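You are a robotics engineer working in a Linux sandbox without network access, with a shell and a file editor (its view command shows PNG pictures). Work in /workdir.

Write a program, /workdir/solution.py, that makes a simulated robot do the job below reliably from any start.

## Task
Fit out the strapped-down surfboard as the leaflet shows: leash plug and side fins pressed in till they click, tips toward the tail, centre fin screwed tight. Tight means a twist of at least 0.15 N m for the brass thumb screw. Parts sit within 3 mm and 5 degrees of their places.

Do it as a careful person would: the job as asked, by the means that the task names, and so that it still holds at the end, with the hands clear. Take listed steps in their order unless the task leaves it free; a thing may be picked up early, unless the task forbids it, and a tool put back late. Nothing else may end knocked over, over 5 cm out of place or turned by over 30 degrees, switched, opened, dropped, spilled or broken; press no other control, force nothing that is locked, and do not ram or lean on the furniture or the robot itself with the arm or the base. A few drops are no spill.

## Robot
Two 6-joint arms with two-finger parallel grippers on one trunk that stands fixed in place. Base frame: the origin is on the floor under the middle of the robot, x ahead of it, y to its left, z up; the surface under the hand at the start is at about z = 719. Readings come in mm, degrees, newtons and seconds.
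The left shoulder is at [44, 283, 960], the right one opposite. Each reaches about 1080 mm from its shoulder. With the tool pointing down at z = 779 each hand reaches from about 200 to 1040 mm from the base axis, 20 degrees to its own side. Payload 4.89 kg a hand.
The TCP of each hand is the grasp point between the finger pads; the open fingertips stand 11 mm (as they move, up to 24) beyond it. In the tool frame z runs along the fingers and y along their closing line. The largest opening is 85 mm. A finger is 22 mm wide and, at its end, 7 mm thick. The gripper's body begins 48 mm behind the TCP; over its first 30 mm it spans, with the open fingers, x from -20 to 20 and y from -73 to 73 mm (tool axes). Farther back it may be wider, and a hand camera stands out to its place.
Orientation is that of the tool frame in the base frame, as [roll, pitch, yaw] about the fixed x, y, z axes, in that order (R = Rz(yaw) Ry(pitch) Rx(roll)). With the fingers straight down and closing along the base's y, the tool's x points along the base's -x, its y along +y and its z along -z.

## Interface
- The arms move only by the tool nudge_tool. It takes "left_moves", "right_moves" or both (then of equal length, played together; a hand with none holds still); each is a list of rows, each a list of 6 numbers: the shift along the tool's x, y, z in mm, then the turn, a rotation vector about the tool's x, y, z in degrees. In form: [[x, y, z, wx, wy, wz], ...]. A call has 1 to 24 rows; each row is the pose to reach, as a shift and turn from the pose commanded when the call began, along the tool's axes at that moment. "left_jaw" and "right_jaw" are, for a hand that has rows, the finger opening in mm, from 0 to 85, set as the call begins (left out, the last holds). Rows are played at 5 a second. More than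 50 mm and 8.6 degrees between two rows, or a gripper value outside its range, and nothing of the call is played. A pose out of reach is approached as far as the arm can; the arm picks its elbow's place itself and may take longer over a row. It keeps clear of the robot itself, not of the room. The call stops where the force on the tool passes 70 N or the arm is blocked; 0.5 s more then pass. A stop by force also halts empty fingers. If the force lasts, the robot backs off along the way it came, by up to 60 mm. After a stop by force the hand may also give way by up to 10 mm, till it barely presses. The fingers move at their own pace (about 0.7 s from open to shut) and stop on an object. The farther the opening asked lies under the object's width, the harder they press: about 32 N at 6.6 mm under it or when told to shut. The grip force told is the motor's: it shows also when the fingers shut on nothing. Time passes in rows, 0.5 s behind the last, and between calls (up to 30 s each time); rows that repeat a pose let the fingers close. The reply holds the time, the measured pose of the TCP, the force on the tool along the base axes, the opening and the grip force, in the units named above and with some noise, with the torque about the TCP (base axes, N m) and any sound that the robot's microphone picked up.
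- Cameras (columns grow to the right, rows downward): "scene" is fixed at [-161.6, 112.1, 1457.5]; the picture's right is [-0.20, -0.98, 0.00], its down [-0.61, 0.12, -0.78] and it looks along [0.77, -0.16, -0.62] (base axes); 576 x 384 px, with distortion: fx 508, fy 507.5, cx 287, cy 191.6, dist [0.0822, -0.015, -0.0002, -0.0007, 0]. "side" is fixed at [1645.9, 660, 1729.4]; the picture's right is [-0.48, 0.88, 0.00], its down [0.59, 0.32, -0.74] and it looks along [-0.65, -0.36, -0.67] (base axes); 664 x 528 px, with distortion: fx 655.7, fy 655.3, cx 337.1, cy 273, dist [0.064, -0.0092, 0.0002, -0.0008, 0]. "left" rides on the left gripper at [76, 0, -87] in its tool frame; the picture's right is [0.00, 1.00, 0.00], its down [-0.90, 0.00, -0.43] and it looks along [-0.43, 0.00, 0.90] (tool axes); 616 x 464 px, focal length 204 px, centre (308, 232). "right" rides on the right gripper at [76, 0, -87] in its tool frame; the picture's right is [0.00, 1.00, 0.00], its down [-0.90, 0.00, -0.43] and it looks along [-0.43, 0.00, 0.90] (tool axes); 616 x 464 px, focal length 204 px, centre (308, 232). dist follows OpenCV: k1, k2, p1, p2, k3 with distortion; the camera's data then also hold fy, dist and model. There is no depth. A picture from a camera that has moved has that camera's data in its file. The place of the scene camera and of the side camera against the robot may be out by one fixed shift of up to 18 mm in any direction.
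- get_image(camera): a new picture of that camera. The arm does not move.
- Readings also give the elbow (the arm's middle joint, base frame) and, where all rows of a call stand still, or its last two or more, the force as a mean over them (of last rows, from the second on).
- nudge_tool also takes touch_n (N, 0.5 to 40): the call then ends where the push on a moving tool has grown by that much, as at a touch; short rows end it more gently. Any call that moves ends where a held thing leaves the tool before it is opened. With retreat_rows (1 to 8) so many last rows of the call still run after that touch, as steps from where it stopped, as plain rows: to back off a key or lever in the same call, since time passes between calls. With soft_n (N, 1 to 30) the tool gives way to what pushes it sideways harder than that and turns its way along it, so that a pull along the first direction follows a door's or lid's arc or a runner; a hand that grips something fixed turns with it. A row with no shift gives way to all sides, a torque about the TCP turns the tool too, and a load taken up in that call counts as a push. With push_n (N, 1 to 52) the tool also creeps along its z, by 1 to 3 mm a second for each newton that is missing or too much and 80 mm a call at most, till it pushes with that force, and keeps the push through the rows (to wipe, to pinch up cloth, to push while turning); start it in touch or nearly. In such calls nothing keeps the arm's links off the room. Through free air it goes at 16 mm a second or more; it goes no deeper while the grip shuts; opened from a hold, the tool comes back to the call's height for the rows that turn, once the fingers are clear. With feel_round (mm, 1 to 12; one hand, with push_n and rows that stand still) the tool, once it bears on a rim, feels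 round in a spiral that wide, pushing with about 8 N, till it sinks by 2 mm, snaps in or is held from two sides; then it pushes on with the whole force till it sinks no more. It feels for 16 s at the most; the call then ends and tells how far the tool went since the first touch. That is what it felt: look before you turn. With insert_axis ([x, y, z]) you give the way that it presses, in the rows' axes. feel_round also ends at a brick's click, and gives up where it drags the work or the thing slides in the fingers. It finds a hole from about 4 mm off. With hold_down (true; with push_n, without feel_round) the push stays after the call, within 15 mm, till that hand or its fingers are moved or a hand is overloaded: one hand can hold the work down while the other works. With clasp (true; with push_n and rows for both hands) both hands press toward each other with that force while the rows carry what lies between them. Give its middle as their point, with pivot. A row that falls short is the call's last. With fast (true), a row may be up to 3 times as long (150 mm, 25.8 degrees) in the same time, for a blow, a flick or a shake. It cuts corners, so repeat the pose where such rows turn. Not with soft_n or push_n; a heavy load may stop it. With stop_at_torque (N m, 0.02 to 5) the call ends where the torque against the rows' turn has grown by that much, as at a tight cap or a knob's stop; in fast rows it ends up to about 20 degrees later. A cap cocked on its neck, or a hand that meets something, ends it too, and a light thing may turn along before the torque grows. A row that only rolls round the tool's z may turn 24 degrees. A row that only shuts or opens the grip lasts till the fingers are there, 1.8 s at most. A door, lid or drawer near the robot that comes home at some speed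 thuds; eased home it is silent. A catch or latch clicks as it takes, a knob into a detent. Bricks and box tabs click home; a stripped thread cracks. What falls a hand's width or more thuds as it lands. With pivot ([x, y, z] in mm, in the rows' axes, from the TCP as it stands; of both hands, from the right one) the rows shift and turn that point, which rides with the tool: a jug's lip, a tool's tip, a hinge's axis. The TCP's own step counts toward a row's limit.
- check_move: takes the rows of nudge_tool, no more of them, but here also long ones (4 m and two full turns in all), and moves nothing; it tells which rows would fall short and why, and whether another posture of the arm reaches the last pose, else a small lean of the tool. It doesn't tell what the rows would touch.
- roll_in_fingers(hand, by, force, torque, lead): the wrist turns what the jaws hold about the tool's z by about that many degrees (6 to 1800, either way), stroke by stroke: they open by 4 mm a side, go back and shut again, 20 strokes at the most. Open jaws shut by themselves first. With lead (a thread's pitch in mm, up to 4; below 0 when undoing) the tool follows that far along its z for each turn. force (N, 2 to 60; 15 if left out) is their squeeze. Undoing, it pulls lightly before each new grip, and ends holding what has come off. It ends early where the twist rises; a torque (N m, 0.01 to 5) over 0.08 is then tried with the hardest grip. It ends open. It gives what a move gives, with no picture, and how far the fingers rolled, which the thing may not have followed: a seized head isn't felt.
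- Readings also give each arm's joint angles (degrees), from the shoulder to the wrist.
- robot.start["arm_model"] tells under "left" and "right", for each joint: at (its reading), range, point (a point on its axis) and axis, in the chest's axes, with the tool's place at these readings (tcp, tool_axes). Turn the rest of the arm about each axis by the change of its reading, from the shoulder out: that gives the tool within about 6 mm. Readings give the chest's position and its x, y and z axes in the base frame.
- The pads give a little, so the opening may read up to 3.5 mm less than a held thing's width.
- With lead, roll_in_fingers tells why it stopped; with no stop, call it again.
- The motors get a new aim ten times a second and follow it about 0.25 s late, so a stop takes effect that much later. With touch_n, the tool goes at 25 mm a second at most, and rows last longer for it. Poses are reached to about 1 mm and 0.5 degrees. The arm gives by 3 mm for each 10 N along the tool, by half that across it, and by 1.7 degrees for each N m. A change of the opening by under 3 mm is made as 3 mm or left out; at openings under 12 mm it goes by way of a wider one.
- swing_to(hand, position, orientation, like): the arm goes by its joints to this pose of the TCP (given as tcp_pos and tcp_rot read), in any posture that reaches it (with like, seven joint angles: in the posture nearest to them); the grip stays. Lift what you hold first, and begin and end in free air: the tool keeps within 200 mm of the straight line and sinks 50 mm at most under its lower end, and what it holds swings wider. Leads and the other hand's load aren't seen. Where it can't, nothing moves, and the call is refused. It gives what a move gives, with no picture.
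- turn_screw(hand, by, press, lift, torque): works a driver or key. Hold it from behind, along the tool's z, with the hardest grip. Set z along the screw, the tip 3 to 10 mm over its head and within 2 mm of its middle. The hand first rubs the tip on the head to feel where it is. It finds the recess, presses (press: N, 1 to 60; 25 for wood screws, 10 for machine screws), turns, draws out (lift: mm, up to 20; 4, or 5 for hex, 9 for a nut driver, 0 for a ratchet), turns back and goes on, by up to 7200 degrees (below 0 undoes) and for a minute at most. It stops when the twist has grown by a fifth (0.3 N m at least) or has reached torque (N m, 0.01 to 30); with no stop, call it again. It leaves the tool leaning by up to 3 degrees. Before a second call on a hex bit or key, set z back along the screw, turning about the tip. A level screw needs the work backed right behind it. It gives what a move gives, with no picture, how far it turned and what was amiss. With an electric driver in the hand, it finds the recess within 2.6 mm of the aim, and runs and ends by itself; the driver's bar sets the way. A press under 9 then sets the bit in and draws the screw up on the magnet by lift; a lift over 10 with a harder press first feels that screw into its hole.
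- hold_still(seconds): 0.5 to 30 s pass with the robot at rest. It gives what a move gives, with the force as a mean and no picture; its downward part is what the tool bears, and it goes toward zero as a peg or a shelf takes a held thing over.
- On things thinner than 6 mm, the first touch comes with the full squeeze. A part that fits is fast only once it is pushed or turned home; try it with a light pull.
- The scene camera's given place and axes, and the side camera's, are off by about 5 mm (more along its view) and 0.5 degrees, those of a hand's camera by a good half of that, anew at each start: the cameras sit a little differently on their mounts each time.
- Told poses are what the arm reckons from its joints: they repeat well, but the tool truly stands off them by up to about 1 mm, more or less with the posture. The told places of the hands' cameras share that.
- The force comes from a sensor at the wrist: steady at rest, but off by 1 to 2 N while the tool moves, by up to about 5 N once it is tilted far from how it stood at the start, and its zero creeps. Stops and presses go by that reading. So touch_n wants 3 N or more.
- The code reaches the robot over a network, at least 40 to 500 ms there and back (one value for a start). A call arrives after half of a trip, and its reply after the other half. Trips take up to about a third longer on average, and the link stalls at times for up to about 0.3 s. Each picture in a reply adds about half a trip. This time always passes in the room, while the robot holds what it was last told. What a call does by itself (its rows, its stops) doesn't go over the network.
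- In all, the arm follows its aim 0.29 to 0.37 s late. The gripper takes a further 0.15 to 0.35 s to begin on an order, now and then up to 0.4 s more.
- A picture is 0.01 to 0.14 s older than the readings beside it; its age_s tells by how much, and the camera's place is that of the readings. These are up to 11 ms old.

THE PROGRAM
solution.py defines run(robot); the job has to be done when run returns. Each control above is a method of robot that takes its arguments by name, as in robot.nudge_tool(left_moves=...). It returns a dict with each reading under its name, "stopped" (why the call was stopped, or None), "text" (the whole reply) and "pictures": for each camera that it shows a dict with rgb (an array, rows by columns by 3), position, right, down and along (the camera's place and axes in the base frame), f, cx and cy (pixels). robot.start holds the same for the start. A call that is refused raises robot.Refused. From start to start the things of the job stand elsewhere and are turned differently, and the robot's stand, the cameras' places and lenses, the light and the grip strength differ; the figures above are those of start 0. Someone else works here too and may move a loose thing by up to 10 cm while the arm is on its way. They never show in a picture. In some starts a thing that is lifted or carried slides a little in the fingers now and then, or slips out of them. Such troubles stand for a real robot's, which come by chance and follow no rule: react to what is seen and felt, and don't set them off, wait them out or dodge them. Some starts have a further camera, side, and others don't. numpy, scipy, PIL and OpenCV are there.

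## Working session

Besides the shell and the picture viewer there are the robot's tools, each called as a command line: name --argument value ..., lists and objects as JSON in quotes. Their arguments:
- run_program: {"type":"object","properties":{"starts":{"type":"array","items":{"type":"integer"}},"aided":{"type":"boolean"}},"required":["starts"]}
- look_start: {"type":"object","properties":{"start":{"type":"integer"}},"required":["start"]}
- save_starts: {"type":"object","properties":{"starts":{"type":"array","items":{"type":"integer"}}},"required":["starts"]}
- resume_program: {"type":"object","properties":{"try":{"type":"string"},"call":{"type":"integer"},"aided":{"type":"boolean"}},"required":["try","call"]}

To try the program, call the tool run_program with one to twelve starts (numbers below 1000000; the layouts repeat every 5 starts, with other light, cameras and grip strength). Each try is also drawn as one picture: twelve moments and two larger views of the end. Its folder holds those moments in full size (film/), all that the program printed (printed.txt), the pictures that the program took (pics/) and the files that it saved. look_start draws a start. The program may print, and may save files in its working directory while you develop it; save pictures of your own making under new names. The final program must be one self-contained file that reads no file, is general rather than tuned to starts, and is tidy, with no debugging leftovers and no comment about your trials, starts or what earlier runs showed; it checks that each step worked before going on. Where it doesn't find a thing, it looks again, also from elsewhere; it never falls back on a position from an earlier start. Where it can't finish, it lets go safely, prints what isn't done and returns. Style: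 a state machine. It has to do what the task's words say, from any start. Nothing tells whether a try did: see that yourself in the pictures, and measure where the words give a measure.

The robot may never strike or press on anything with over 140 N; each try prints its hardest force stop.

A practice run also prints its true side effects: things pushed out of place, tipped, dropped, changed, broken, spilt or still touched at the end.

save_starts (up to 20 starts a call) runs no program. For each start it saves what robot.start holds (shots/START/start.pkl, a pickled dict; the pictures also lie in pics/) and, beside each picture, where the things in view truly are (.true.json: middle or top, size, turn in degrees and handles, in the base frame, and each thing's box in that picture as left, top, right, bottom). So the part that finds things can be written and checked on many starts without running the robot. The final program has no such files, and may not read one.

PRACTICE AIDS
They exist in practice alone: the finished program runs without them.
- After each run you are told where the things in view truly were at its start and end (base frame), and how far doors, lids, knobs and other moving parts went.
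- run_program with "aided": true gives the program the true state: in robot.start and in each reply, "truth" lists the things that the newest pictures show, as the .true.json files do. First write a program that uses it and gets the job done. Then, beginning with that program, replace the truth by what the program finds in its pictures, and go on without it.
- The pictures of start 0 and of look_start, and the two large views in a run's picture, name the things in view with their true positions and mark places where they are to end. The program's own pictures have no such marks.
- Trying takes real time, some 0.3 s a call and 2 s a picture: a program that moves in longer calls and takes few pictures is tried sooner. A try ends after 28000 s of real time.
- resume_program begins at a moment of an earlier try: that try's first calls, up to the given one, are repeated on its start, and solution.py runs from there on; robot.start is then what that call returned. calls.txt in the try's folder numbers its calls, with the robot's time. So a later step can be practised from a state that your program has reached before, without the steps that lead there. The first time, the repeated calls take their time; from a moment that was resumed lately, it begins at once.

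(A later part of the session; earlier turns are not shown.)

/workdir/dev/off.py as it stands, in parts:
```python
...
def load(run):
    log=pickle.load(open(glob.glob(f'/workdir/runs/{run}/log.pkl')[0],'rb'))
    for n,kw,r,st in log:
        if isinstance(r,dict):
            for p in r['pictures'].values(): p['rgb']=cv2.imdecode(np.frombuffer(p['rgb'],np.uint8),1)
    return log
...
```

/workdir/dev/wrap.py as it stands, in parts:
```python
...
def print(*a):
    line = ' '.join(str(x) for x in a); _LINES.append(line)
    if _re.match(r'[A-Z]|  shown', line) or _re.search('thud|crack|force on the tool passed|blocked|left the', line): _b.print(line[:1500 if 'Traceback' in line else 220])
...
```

View /workdir/start0/pics/000_scene.png

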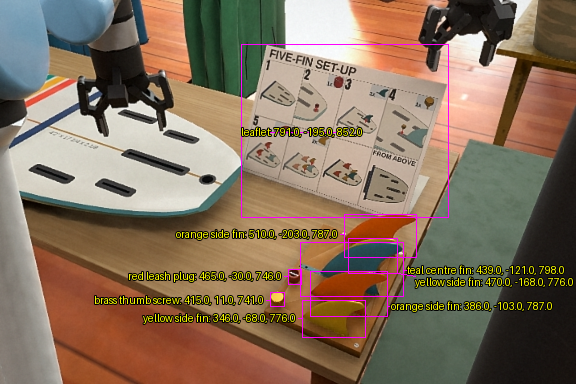

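View /workdir/start0/pics/000_side.png

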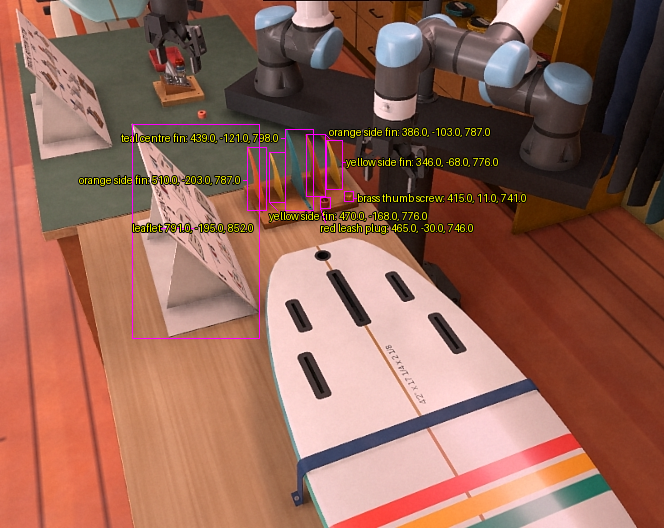

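```bash
cd /workdir && cut -c1-230 runs/011_start13/dbg.txt | grep -v 'press \[' | head -90; for s in 3 7 9; do echo "--- $s"; grep -n 'shown\|expect\|TROUBLE\|shut' runs/011_start$s/dbg.txt | cut -c1-200; done
```

```text
== #0 t=0 survey
== #0 t=0 calibrate
left [ 0.76  1.22  0.    0.06  0.12 -0.05 -1.53 -0.31  0.49  0.08  0.01  0.07] 0.99 1363 [ 814.99 -195.51  812.17   -0.     -0.   -103.83]
right [-1.   -0.88 -2.09  0.19  0.31 -0.28  2.47  0.05  0.9   0.04  0.05  0.4 ] 1.0 1519 [ 815.03 -195.67  812.11   -0.     -0.   -103.8 ]
== #34 t=80 study_rack
right rack 0.47296125 [ 1.65 -1.13  0.25  0.    0.    0.04] 0.8297546012269938 [355.63 -69.31 -71.45   0.     0.     0.04]
leash plug [0.94, 0.29, 0.32, 0.21, 0.28, 0.26, 0.21, 0.69]
thumb screw [0.91, 0.44, 0.37, 0.51, 0.41, 0.29, 0.35, 0.26, 0.91]
== #40 t=92 choose
leash plug right cost 0.0 slot None relay False
== #40 t=92 grasp
  located [ 0.05 -0.11 -0.12  0.    0.    0.  ] 0.95 [ 645.23 -426.68  758.19] T[ 645 -427  749] y-110 t0 f740
  shut 23.9 39.4 [-0.69 -0.34  0.18] [-0.18  0.14  0.16  0.1  -0.1   0.12]
== #48 t=108 carry
  in hand [ 1.12 -0.02 -0.16 -0.   -0.   -0.  ] 0.66
  expect E[ 815.  -195.4  840.3] y-103.8 t0.3 f832.0 23.6 T[ 815 -195  841] y-92 t0 f832
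  mouth [ 0.18 -0.21  0.18  0.    0.    0.03] 0.98 52
== #50 t=113 enter
   aim [0. 0.] 2.0 at [-0.33  0.25] 2.4 F [-0.34  0.26  0.19]
   aim [0. 0.] 3.5 at [-0.16 -0.01] 3.1 F [ 0.05 -0.42  0.64]
== #54 t=122 press_plug
  released T[ 815 -196  818] y-92 t0 f809
      #59 nudge_tool ["stopped in row 8 (right hand): the force on the tool changed by as much as was asked; the commanded pose now lies on the row's line, as far along as t"]
      #68 nudge_tool ['heard: snap']
   clicked True
== #75 t=159 inspect
  fitted [ 814.76 -195.72  812.32] T[ 815 -196  806] y-92 t0 f797
== #77 t=162 choose
centre fin right cost 0.0 slot 0 relay False
== #77 t=162 grasp
  located [ 0.03 -0.16  0.04  0.    0.   -0.11] 0.85 168
  shut 6.5 38.9 [ 0.37 -0.05  0.08] [ 0.1   0.5   0.33 -0.3  -0.1  -0.09]
== #83 t=177 carry
  expect E[844.  -77.9 906.4] y-103.8 t0.1 f831.7 6.5 T[844 -77 907] y-104 t1 f832
  mouth [ 0.16 -0.02 -0.01  0.    0.    0.06] 1.0 131
== #85 t=182 enter
   aim [0. 0.] 2.0 at [-0.57  0.26] 1.9 F [0.23 0.17 0.26]
   aim [0. 0.] 3.5 at [-0.52  0.47] 3.5 F [0.15 0.17 0.46]
   aim [0. 0.] 5.0 at [-0.69  0.33] 4.8 F [0.32 0.09 0.68]
   aim [0. 0.] 6.5 at [-0.47  0.28] 6.2 F [0.57 0.13 0.47]
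== #91 t=195 press_fin
   deep (array([-0.27,  0.49]), np.float64(9.732349678192248)) [1.91 0.07 3.88]
   clicked False (array([1.83, 0.61]), np.float64(11.050054407087513)) [3.38 0.33 1.92]
== #98 t=210 inspect
  fitted [841.95 -85.91 812.14] T[844 -78 872] y-104 t0 f797
== #100 t=212 choose
thumb screw right cost 9.434174696928949 slot None relay False
== #100 t=212 grasp
  located [-0.17  0.13  0.56  0.    0.    0.  ] 0.83 [ 586.84 -405.98  758.89] T[ 586 -406  743] y-104 t0 f728
  shut 23.6 39.7 [-0.52  0.35  0.97] [-0.13 -0.01 -0.13 -0.1  -0.1   0.02]
      #108 nudge_tool ['stopped in row 7 (right hand): the held thing left the tool; the commanded pose is now the measured one']
TROUBLE the right arm stopped: stopped in row 7 (right hand): the held thing left the tool; the commanded pose is now the measured one 0.0 [ 586.7 -406.   793. ]
T[ 587 -406  743] y-104 t0 f728
T[ 587 -406  743] y-104 t0 f728
--- 3
13:  shut 24.0 40.8 [-0.51 -0.42  0.24] [ 0.4   0.08 -0.43  0.1  -0.1  -0.09]
16:  expect E[ 814.9 -195.8  839.5] y-104.0 t0.2 f831.2 24.0 T[ 815 -196  842] y-104 t0 f833
44:  shut 6.4 40.1 [-0.09  0.06  0.9 ] [ 0.16 -0.01 -0.04 -0.1   0.1  -0.02]
46:  expect E[843.6 -78.  905.9] y-104.0 t0.1 f831.3 6.0 T[844 -77 902] y-104 t2 f824
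78:  shut 23.6 40.7 [-0.11  0.07  0.46] [-0.06  0.31  0.22  0.1  -0.   -0.09]
81:  expect E[863.1  -1.1 846.2] y-103.9 t0.1 f831.4 23.6 T[863  -1 849] y-104 t0 f833
100:  shut 5.2 38.7 [-0.41  0.07  0.35] [ 0.64  0.48 -0.03  0.1  -0.1  -0.05]
102:  expect E[752.4 116.4 894.8] y-104.0 t0.1 f831.5 5.2 T[752 118 897] y-104 t1 f834 T[ 763 -560  790] y-104 t0 f726
119:  shut 65.2 40.0 [-0.38  0.09  2.09] [-1.65  0.15 -1.89  0.18 -0.06  0.04]
122:  expect E[1015.2   51.9  893.8] y-103.7 t2.7 f828.1 62.0 T[1014   54  893] y-104 t3 f826 T[ 763 -560  790] y-104 t0 f726
138:TROUBLE nudge_tool was refused: 85.2 is not a number from 0 to 85 85.2 [966.8  40.8 914.5]
--- 7
13:  shut 24.0 32.7 [-0.52  0.1   0.11] [ 0.05  0.18  0.   -0.1   0.   -0.11]
16:  expect E[ 829.4 -123.6  843.5] y-99.0 t0.1 f835.2 24.0 T[ 830 -125  845] y-99 t0 f836
43:  shut 6.0 32.0 [ 0.2  -0.36  0.24] [-0.27  0.27  0.22  0.1  -0.2  -0.04]
45:  expect E[848.2  -4.3 910.1] y-98.9 t0.1 f835.4 6.0 T[849  -4 911] y-99 t0 f836
65:  shut 23.7 33.0 [-0.1  -0.34  1.  ] [ 0.05 -0.16 -0.16  0.12 -0.1  -0.11]
68:  expect E[860.5  74.4 849.7] y-98.8 t0.1 f835.0 23.7 T[861  73 850] y-99 t0 f834
88:  shut 4.8 30.4 [-0.28  0.47  0.41] [-0.04 -0.09 -0.14  0.12 -0.1  -0.14]
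90:  expect E[740.  182.1 899.1] y-98.9 t0.1 f835.8 4.8 T[741 182 897] y-99 t0 f833 T[ 810 -492  793] y-99 t0 f729
105:  shut 66.3 32.6 [ 0.41 -0.07  1.88] [-0.51  0.58 -1.1  -0.05 -0.23 -0.5 ]
108:  expect E[1006.7  139.7  897.9] y-99.0 t0.0 f834.7 64.8 T[1007  141  897] y-99 t1 f833 T[ 810 -492  793] y-99 t0 f729
123:TROUBLE nudge_tool was refused: 85.2 is not a number from 0 to 85 85.2 [961.2 129.4 914.5]
--- 9
13:  shut 23.6 36.3 [0.29 0.34 0.67] [-0.11 -0.55 -0.09  0.1  -0.1  -0.19]
16:  expect E[699.1 193.8 836.8] y-120.7 t0.2 f828.5 23.6 T[699 195 836] y-117 t0 f827
107:  shut 6.5 35.8 [0.85 0.39 0.31] [ 0.1  -0.33 -0.92  0.1   0.    0.45]
109:  expect E[761.3 297.6 902.6] y-121.0 t0.0 f828.0 6.5 T[761 298 903] y-121 t0 f828
135:  shut 23.6 36.7 [-0.26  0.28  0.2 ] [-0.08 -0.21  0.11  0.1   0.1  -0.09]
138:  expect E[801.3 366.4 842.7] y-120.5 t0.0 f827.9 23.6 T[801 366 844] y-121 t1 f829
157:  shut 4.8 34.3 [-0.14  0.31  0.1 ] [-0.07 -0.44 -0.3   0.11 -0.   -0.07]
159:  expect E[961.6 373.3 891.2] y-120.5 t0.1 f828.0 4.8 T[962 373 883] y-121 t1 f818 T[ 543 -140  786] y-121 t0 f722
221:  shown [ 3.11  0.   -8.58 -0.   -2.22 -0.  ] 0.94 82 E[ 537.2   -0.4 1084. ] y-0.2 t11.9 f1011.1 T[ 535    0 1083] y0 t13 f1007 T[ 543 -140  786] y-121 t0 f722
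223:  expect E[961.6 373.3 891.2] y-120.5 t0.2 f828.0 4.8 T[962 374 891] y-121 t0 f827 T[ 543 -140  786] y-121 t0 f722
244:  shut 5.2 34.5 [-0.73  0.08  0.01] [ 0.47 -0.03  0.01 -0.1   0.   -0.25]
246:  expect E[729.5 511.1 891.5] y-120.4 t0.2 f828.3 5.2 T[962 373 858] y-121 t0 f794 T[730 512 889] y-120 t1 f825
266:  shut 5.2 34.7 [-1.83  0.63  0.37] [ 0.73 -0.45  0.32  0.2  -0.   -0.23]
268:  expect E[865.1 259.  880.5] y-120.5 t0.1 f827.8 5.2 T[866 260 882] y-121 t1 f829 T[ 498 -111  775] y-121 t0 f722
293:  shut 5.2 34.5 [-1.07  0.47 -0.39] [ 0.15 -0.4  -0.28  0.2   0.1  -0.16]
295:  expect E[675.5 370.9 880.7] y-120.5 t0.1 f828.0 5.2 T[865 259 847] y-121 t0 f794 T[676 372 881] y-121 t1 f828
```

```bash
cd /workdir && ls runs/011_start8 runs/011_start8/pics | head -60; cat runs/011_start8/printed.txt | tail -20; cat shots/0/pics/000_scene.true.json | head -60
```

```text
runs/011_start8:
calls.txt
dbg.txt
film
film.png
log.pkl
pics
printed.txt
solution.py

runs/011_start8/pics:
000_left.json
000_left.png
000_right.json
000_right.png
000_scene.json
000_scene.png
000_side.json
000_side.png
004_left.json
004_left.png
008_left.json
008_left.png
010_left.json
010_left.png
013_left.json
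013_left.png
015_left.json
015_left.png
018_left.json
018_left.png
020_left.json
020_left.png
027_right.json
027_right.png
031_right.json
031_right.png
033_right.json
033_right.png
036_right.json
036_right.png
038_right.json
038_right.png
041_right.json
041_right.png
043_right.json
043_right.png
046_right.json
046_right.png
048_right.json
048_right.png
051_right.json
051_right.png
054_right.json
054_right.png
056_right.json
056_right.png
060_right.json
060_right.png
064_right.json
      #110 nudge_tool ['heard: thud', 'stopped in row 24 (right hand): the held thing left the tool; the commanded pose is now the measured one']
TROUBLE the right arm stopped: stopped in row 24 (right hand): the held thing left the tool; the commanded pose is now the measured one 0.0 [843.6 -17.7 949. ]
T[853   9 824] y104 t90 f808
T[853   9 824] y104 t90 f808
snaps 1 tight 0
{"time_s": 0.0, "things": [{"name": "teal centre fin", "centre": [439.0, -121.0, 798.0], "size": [183.0, 9.0, 150.0], "yaw": -129.0, "tilt": 0, "foot_top_z": [723.0, 873.0], "box": [300, 242, 403, 296]}, {"name": "orange side fin", "centre": [386.0, -103.0, 787.0], "size": [133.0, 7.0, 127.0], "yaw": -129.0, "tilt": 0, "foot_top_z": [723.0, 850.0], "box": [310, 271, 387, 316]}, {"name": "orange side fin", "centre": [510.0, -203.0, 787.0], "size": [133.0, 7.0, 127.0], "yaw": -129.0, "tilt": 0, "foot_top_z": [723.0, 850.0], "box": [344, 214, 416, 257]}, {"name": "yellow side fin", "centre": [346.0, -68.0, 776.0], "size": [106.0, 7.0, 106.0], "yaw": -129.0, "tilt": 0, "foot_top_z": [723.0, 829.0], "box": [302, 300, 365, 337]}, {"name": "yellow side fin", "centre": [470.0, -168.0, 776.0], "size": [106.0, 7.0, 106.0], "yaw": -129.0, "tilt": 0, "foot_top_z": [723.0, 829.0], "box": [348, 238, 397, 273]}, {"name": "brass thumb screw",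 "centre": [415.0, 11.0, 741.0], "size": [24.0, 24.0, 31.0], "yaw": -129.0, "tilt": 0, "foot_top_z": [725.0, 756.0], "box": [270, 292, 284, 306]}, {"name": "red leash plug", "centre": [465.0, -30.0, 746.0], "size": [24.0, 24.0, 18.0], "yaw": -133.0, "tilt": 0, "foot_top_z": [737.0, 755.0], "box": [288, 269, 301, 284]}, {"name": "leaflet", "centre": [791.0, -195.0, 852.0], "size": [420.0, 193.0, 265.0], "yaw": -130.0, "tilt": 0, "foot_top_z": [719.0, 985.0], "box": [241, 44, 448, 217]}]}
```

```bash
cd /workdir && grep -n -B8 -A3 'force on the tool passed\|passes\|70 N' runs/011_start12/dbg.txt | cut -c1-250 | head -40; python3 - <<'E'
import sys; sys.path.insert(0,'dev')
from off import *
log=load('011_start12')
for i,(n,kw,r,st) in enumerate(log):
    if isinstance(r,dict) and r.get('stopped') and 'changed by as much' not in r['stopped']: print(i,n,st,r['text'][:900]); print()
E
nproc; free -g | head -2; du -sh runs
```

```text
25-   press [-0.08 -0.11 -1.1 ] tool over mouth 36.7 F [ 0.55 -0.48  7.1 ] 0.0
26-   press [ 0.1   0.02 -1.8 ] tool over mouth 36.0 F [-1.23 -0.13  9.76] 0.0
27-   press [-0.31  0.05 -5.7 ] tool over mouth 32.1 F [ 0.96 -0.93  8.43] 0.0
28-   press [-0.1  -0.02 -6.  ] tool over mouth 31.8 F [-0.41 -1.08 12.77] 0.0
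29-   press [ 0.1   0.02 -6.5 ] tool over mouth 31.3 F [-0.55 -1.57 16.24] 0.0
30-   press [ 0.08  0.11 -7.  ] tool over mouth 30.8 F [-0.19 -2.46 19.82] 0.0
31-   press [ 0.05  0.31 -7.5 ] tool over mouth 30.3 F [ 0.28 -3.16 23.27] 0.0
32-   press [-0.02  0.1  -8.  ] tool over mouth 29.8 F [ 0.84 -1.86 26.5 ] 0.0
33:      #69 nudge_tool ['heard: snap', 'stopped in row 3 (right hand): the force on the tool passed its limit at 70 N (the readings are from after the stop); the commanded pose is now the me']
34-   press [  0.08   0.11 -11.5 ] tool over mouth 26.3 F [0.48 0.49 3.69] 0.0
35-   clicked True
36-   press [0. 0. 0.] tool over mouth 26.3 F [ 0.77 -0.03  6.63] 0.0
69 nudge_tool press_plug t: 158.6
left_tcp_pos: [450.2, 600.1, 1100.0]
left_tcp_rot: [-180.0, 0.1, -136.9]
left_wrist_force: [0.6, 0.4, 1.2]
left_wrist_torque: [-0.04, 0.1, -0.01]
left_grip_width: 85.3
left_gripper_force: 0.0
left_joint angles: [-43.0, -11.2, 0.0, 106.3, 95.2, 90.0, 0.1]
left_elbow: [5.0, 359.0, 1376.9]
right_tcp_pos: [830.0, -124.4, 842.1]
right_tcp_rot: [179.7, -0.2, 81.1]
right_wrist_force: [-0.5, -0.7, 3.8]
right_wrist_torque: [0.1, -0.05, 0.0]
right_grip_width: 0.0
right_gripper_force: 32.3
right_joint angles: [11.6, 53.6, 0.0, 55.5, 109.5, 89.9, 110.5]
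right_elbow: [394.0, -343.9, 1212.0]
right joints allow a turn about the tool's z of: [60.0, -280.0]
chest position: [-0.2, 0.1, 959.8]
chest axes: [[1.0, 0.0, 0.0001], [0.0, 1.0, 0.0], [-0.0001, 0.0, 1.0]]
heard: snap
stops so far: 1, the hardest at 70 N
stopped in row 3 (right hand): the force on the tool passed its limit at 70 N (the read

132 roll_in_fingers tighten t: 460.3
left_tcp_pos: [860.5, 74.8, 849.1]
left_tcp_rot: [-179.4, -0.2, 140.1]
left_wrist_force: [-0.5, 0.9, 0.1]
left_mean force: [-0.48, 0.85, 0.25]
left_wrist_torque: [-0.11, -0.07, 0.0]
left_grip_width: 35.1
left_gripper_force: 0.0
left_joint angles: [14.4, 62.3, 0.0, 37.3, 99.2, 89.6, -25.6]
left_elbow: [423.0, 320.1, 1157.1]
right_tcp_pos: [450.5, -599.9, 1100.1]
right_tcp_rot: [-179.8, 0.2, 136.9]
right_wrist_force: [-0.2, 0.0, -0.3]
right_mean force: [-0.03, -0.05, -0.16]
right_wrist_torque: [-0.02, 0.0, -0.01]
right_grip_width: 37.9
right_gripper_force: 0.1
right_joint angles: [-42.8, -11.2, 0.0, 106.4, 95.4, 90.2, 0.3]
right_elbow: [3.8, -358.9, 1376.9]
chest position: [-0.0, -0.0, 960.0]
chest axes: [[1.0, 0.0, 0.0], [0.0, 1.0, 0.0], [0.0, 0.0, 1.0]]
stops so far: 1, the hardest at 70 N
fingers rolled: 674.0
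strokes: 6
stopped: the twist at the wrist rose to the torque asked 

2
               total        used        free      shared  buff/cache   available
Mem:               3           0           3           0           0           3
844M	runs
```

```bash
cd /workdir && df -h . /tmp | cat; du -sh runs/011_start12/*; cat dev/t_plan.py; cat dev/t4.py; cat dev/mont.py
```

```text
Filesystem      Size  Used Avail Use% Mounted on
/dev/vda        252G  2.4G   79G   3% /
/dev/vda        252G  2.4G   79G   3% /
8.0K	runs/011_start12/calls.txt
12K	runs/011_start12/dbg.txt
3.5M	runs/011_start12/film
1.6M	runs/011_start12/film.png
22M	runs/011_start12/log.pkl
21M	runs/011_start12/pics
4.0K	runs/011_start12/printed.txt
56K	runs/011_start12/solution.py
exec(open('/workdir/dev/off.py').read())
for i in range(5):
    s=pickle.load(open(f'/workdir/shots/{i}/start.pkl','rb')); link=Link(types.SimpleNamespace(start=s)); arms=[Arm(link,n) for n in('left','right')]
    T={t['name']:t for t in json.load(open(f'/workdir/shots/{i}/pics/000_scene.true.json'))['things']}; t=T['teal centre fin']
    K=pose(*t['centre'],rz=t['yaw'])@pose(8.5,0,-60); B=K@pose(-357,68,71.7)
    b=Bench(B); b.rack=K
    fins=[Part(f,K@pose(y=y)) for y,f in zip(RACK_SLOTS,(YELLOW,ORANGE,TEAL,YELLOW,ORANGE))]
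    plug=Part(PLUG,K@pose(-95,-40,17)); screw=Part(SCREW,K@pose(-95,-106,18)); b.parts=fins+[plug,screw]
    print('layout',i)
    for part,seat in ((plug,pose(z=12)),(fins[2],pose(-113)),(screw,pose(-201,0,19)),(fins[1],pose(-300,135)),(fins[4],pose(-300,-135)),(fins[0],pose(-150,110)),(fins[3],pose(-150,-110))):
        t0=time.time(); c,arm,g=b.best_grip(arms,part,part.pose,B@seat)
        if arm is None:
            part.pose=B@pose(seat[0,3],-seat[1,3]); c,arm,g=b.best_grip(arms,part,part.pose,B@seat)
        if arm is None: print('  ',part.shape.name,'NONE'); continue
        arm.aim=raised(part.pose@g.hold,26); t1=time.time(); r=b.route(arm,raised(B@seat@g.hold,26),np.mean(g.width),part,inv(g.hold))
        print('  ',part.shape.name,seat[:2,3],arm.name,'cost',round(c),round(g.cost),g.hold[:3,3],g.hold[:3,2],'run',round(g.run_in),'slack',[round(arm.posture(w@g.hold).slack) for w in(part.pose,B@seat)],'roll',[round(arm.posture(w@g.hold).roll) for w in(part.pose,B@seat)],'route',len(r),round(r[0][2,3]-B[2,3]),round(t1-t0,2),round(time.time()-t1,2))
        part.pose=B@seat
exec(open('/workdir/dev/off.py').read())
def ortho(v,F,xr,yr,res,step):
    X,Y=np.meshgrid(np.arange(xr[0],xr[1],res),np.arange(yr[1],yr[0],-res)); uv=v.project(apply(F,np.dstack([X,Y,0*X]))).astype(np.float32)
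    im=np.clip(cv2.remap(v.rgb,uv,None,cv2.INTER_CUBIC),0,255).astype(np.uint8)
    for x in range(int(np.ceil(xr[0]/step))*step,int(xr[1]),step):
        c=int(round((x-xr[0])/res)); im[::6,c]=(0,255,0); cv2.putText(im,str(x),(c+1,10),0,0.33,(0,160,0),1)
    for y in range(int(np.ceil(yr[0]/step))*step+step,int(yr[1]),step):
        c=int(round((yr[1]-y)/res)); im[c,::6]=(0,255,0); cv2.putText(im,str(y),(0,c-1),0,0.33,(0,160,0),1)
    return im
V,B,log=views_of('011_start8')
v=list(V.values())[-2]
ims=[ortho(v,pose(853,9,824,rz=104),(-25,25),(-25,25),0.125,5)]
V,B,log=views_of('008_start0')
K=B['left']@pose(355.4,-69.6,-71.7)
ims.append(ortho(V[64],K@pose(-97,-102,18,rx=90),(-25,25),(-35,15),0.125,5))
vs=[v for v in V.values() if v.state=='calibrate' and v.name=='left']
ims.append(ortho(vs[1],B['left'],(-330,70),(-240,40),0.7,20))
V,B,log=views_of('011_start9')
v=[v for v in V.values() if v.state=='show'][0]
ims.append(v.rgb[:400].astype(np.uint8))
save('pics/a.png',np.hstack([i[:400] for i in ims]))
import sys,cv2,numpy as np
# usage: out cols scale files...
out,cols,sc=sys.argv[1],int(sys.argv[2]),float(sys.argv[3]); fs=sys.argv[4:]
rot='rot' in out
ims=[]
for f in fs:
    im=cv2.imread(f)
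    if rot: im=im[::-1,::-1]
    im=cv2.resize(im,(int(616*sc),int(464*sc)),interpolation=cv2.INTER_CUBIC if sc>1 else cv2.INTER_AREA)
    cv2.putText(im,f[-28:],(4,14),0,0.45,(0,255,0),1); ims.append(im)
while len(ims)%cols: ims.append(ims[0]*0)
cv2.imwrite(out,np.vstack([np.hstack(ims[i:i+cols]) for i in range(0,len(ims),cols)]))
```

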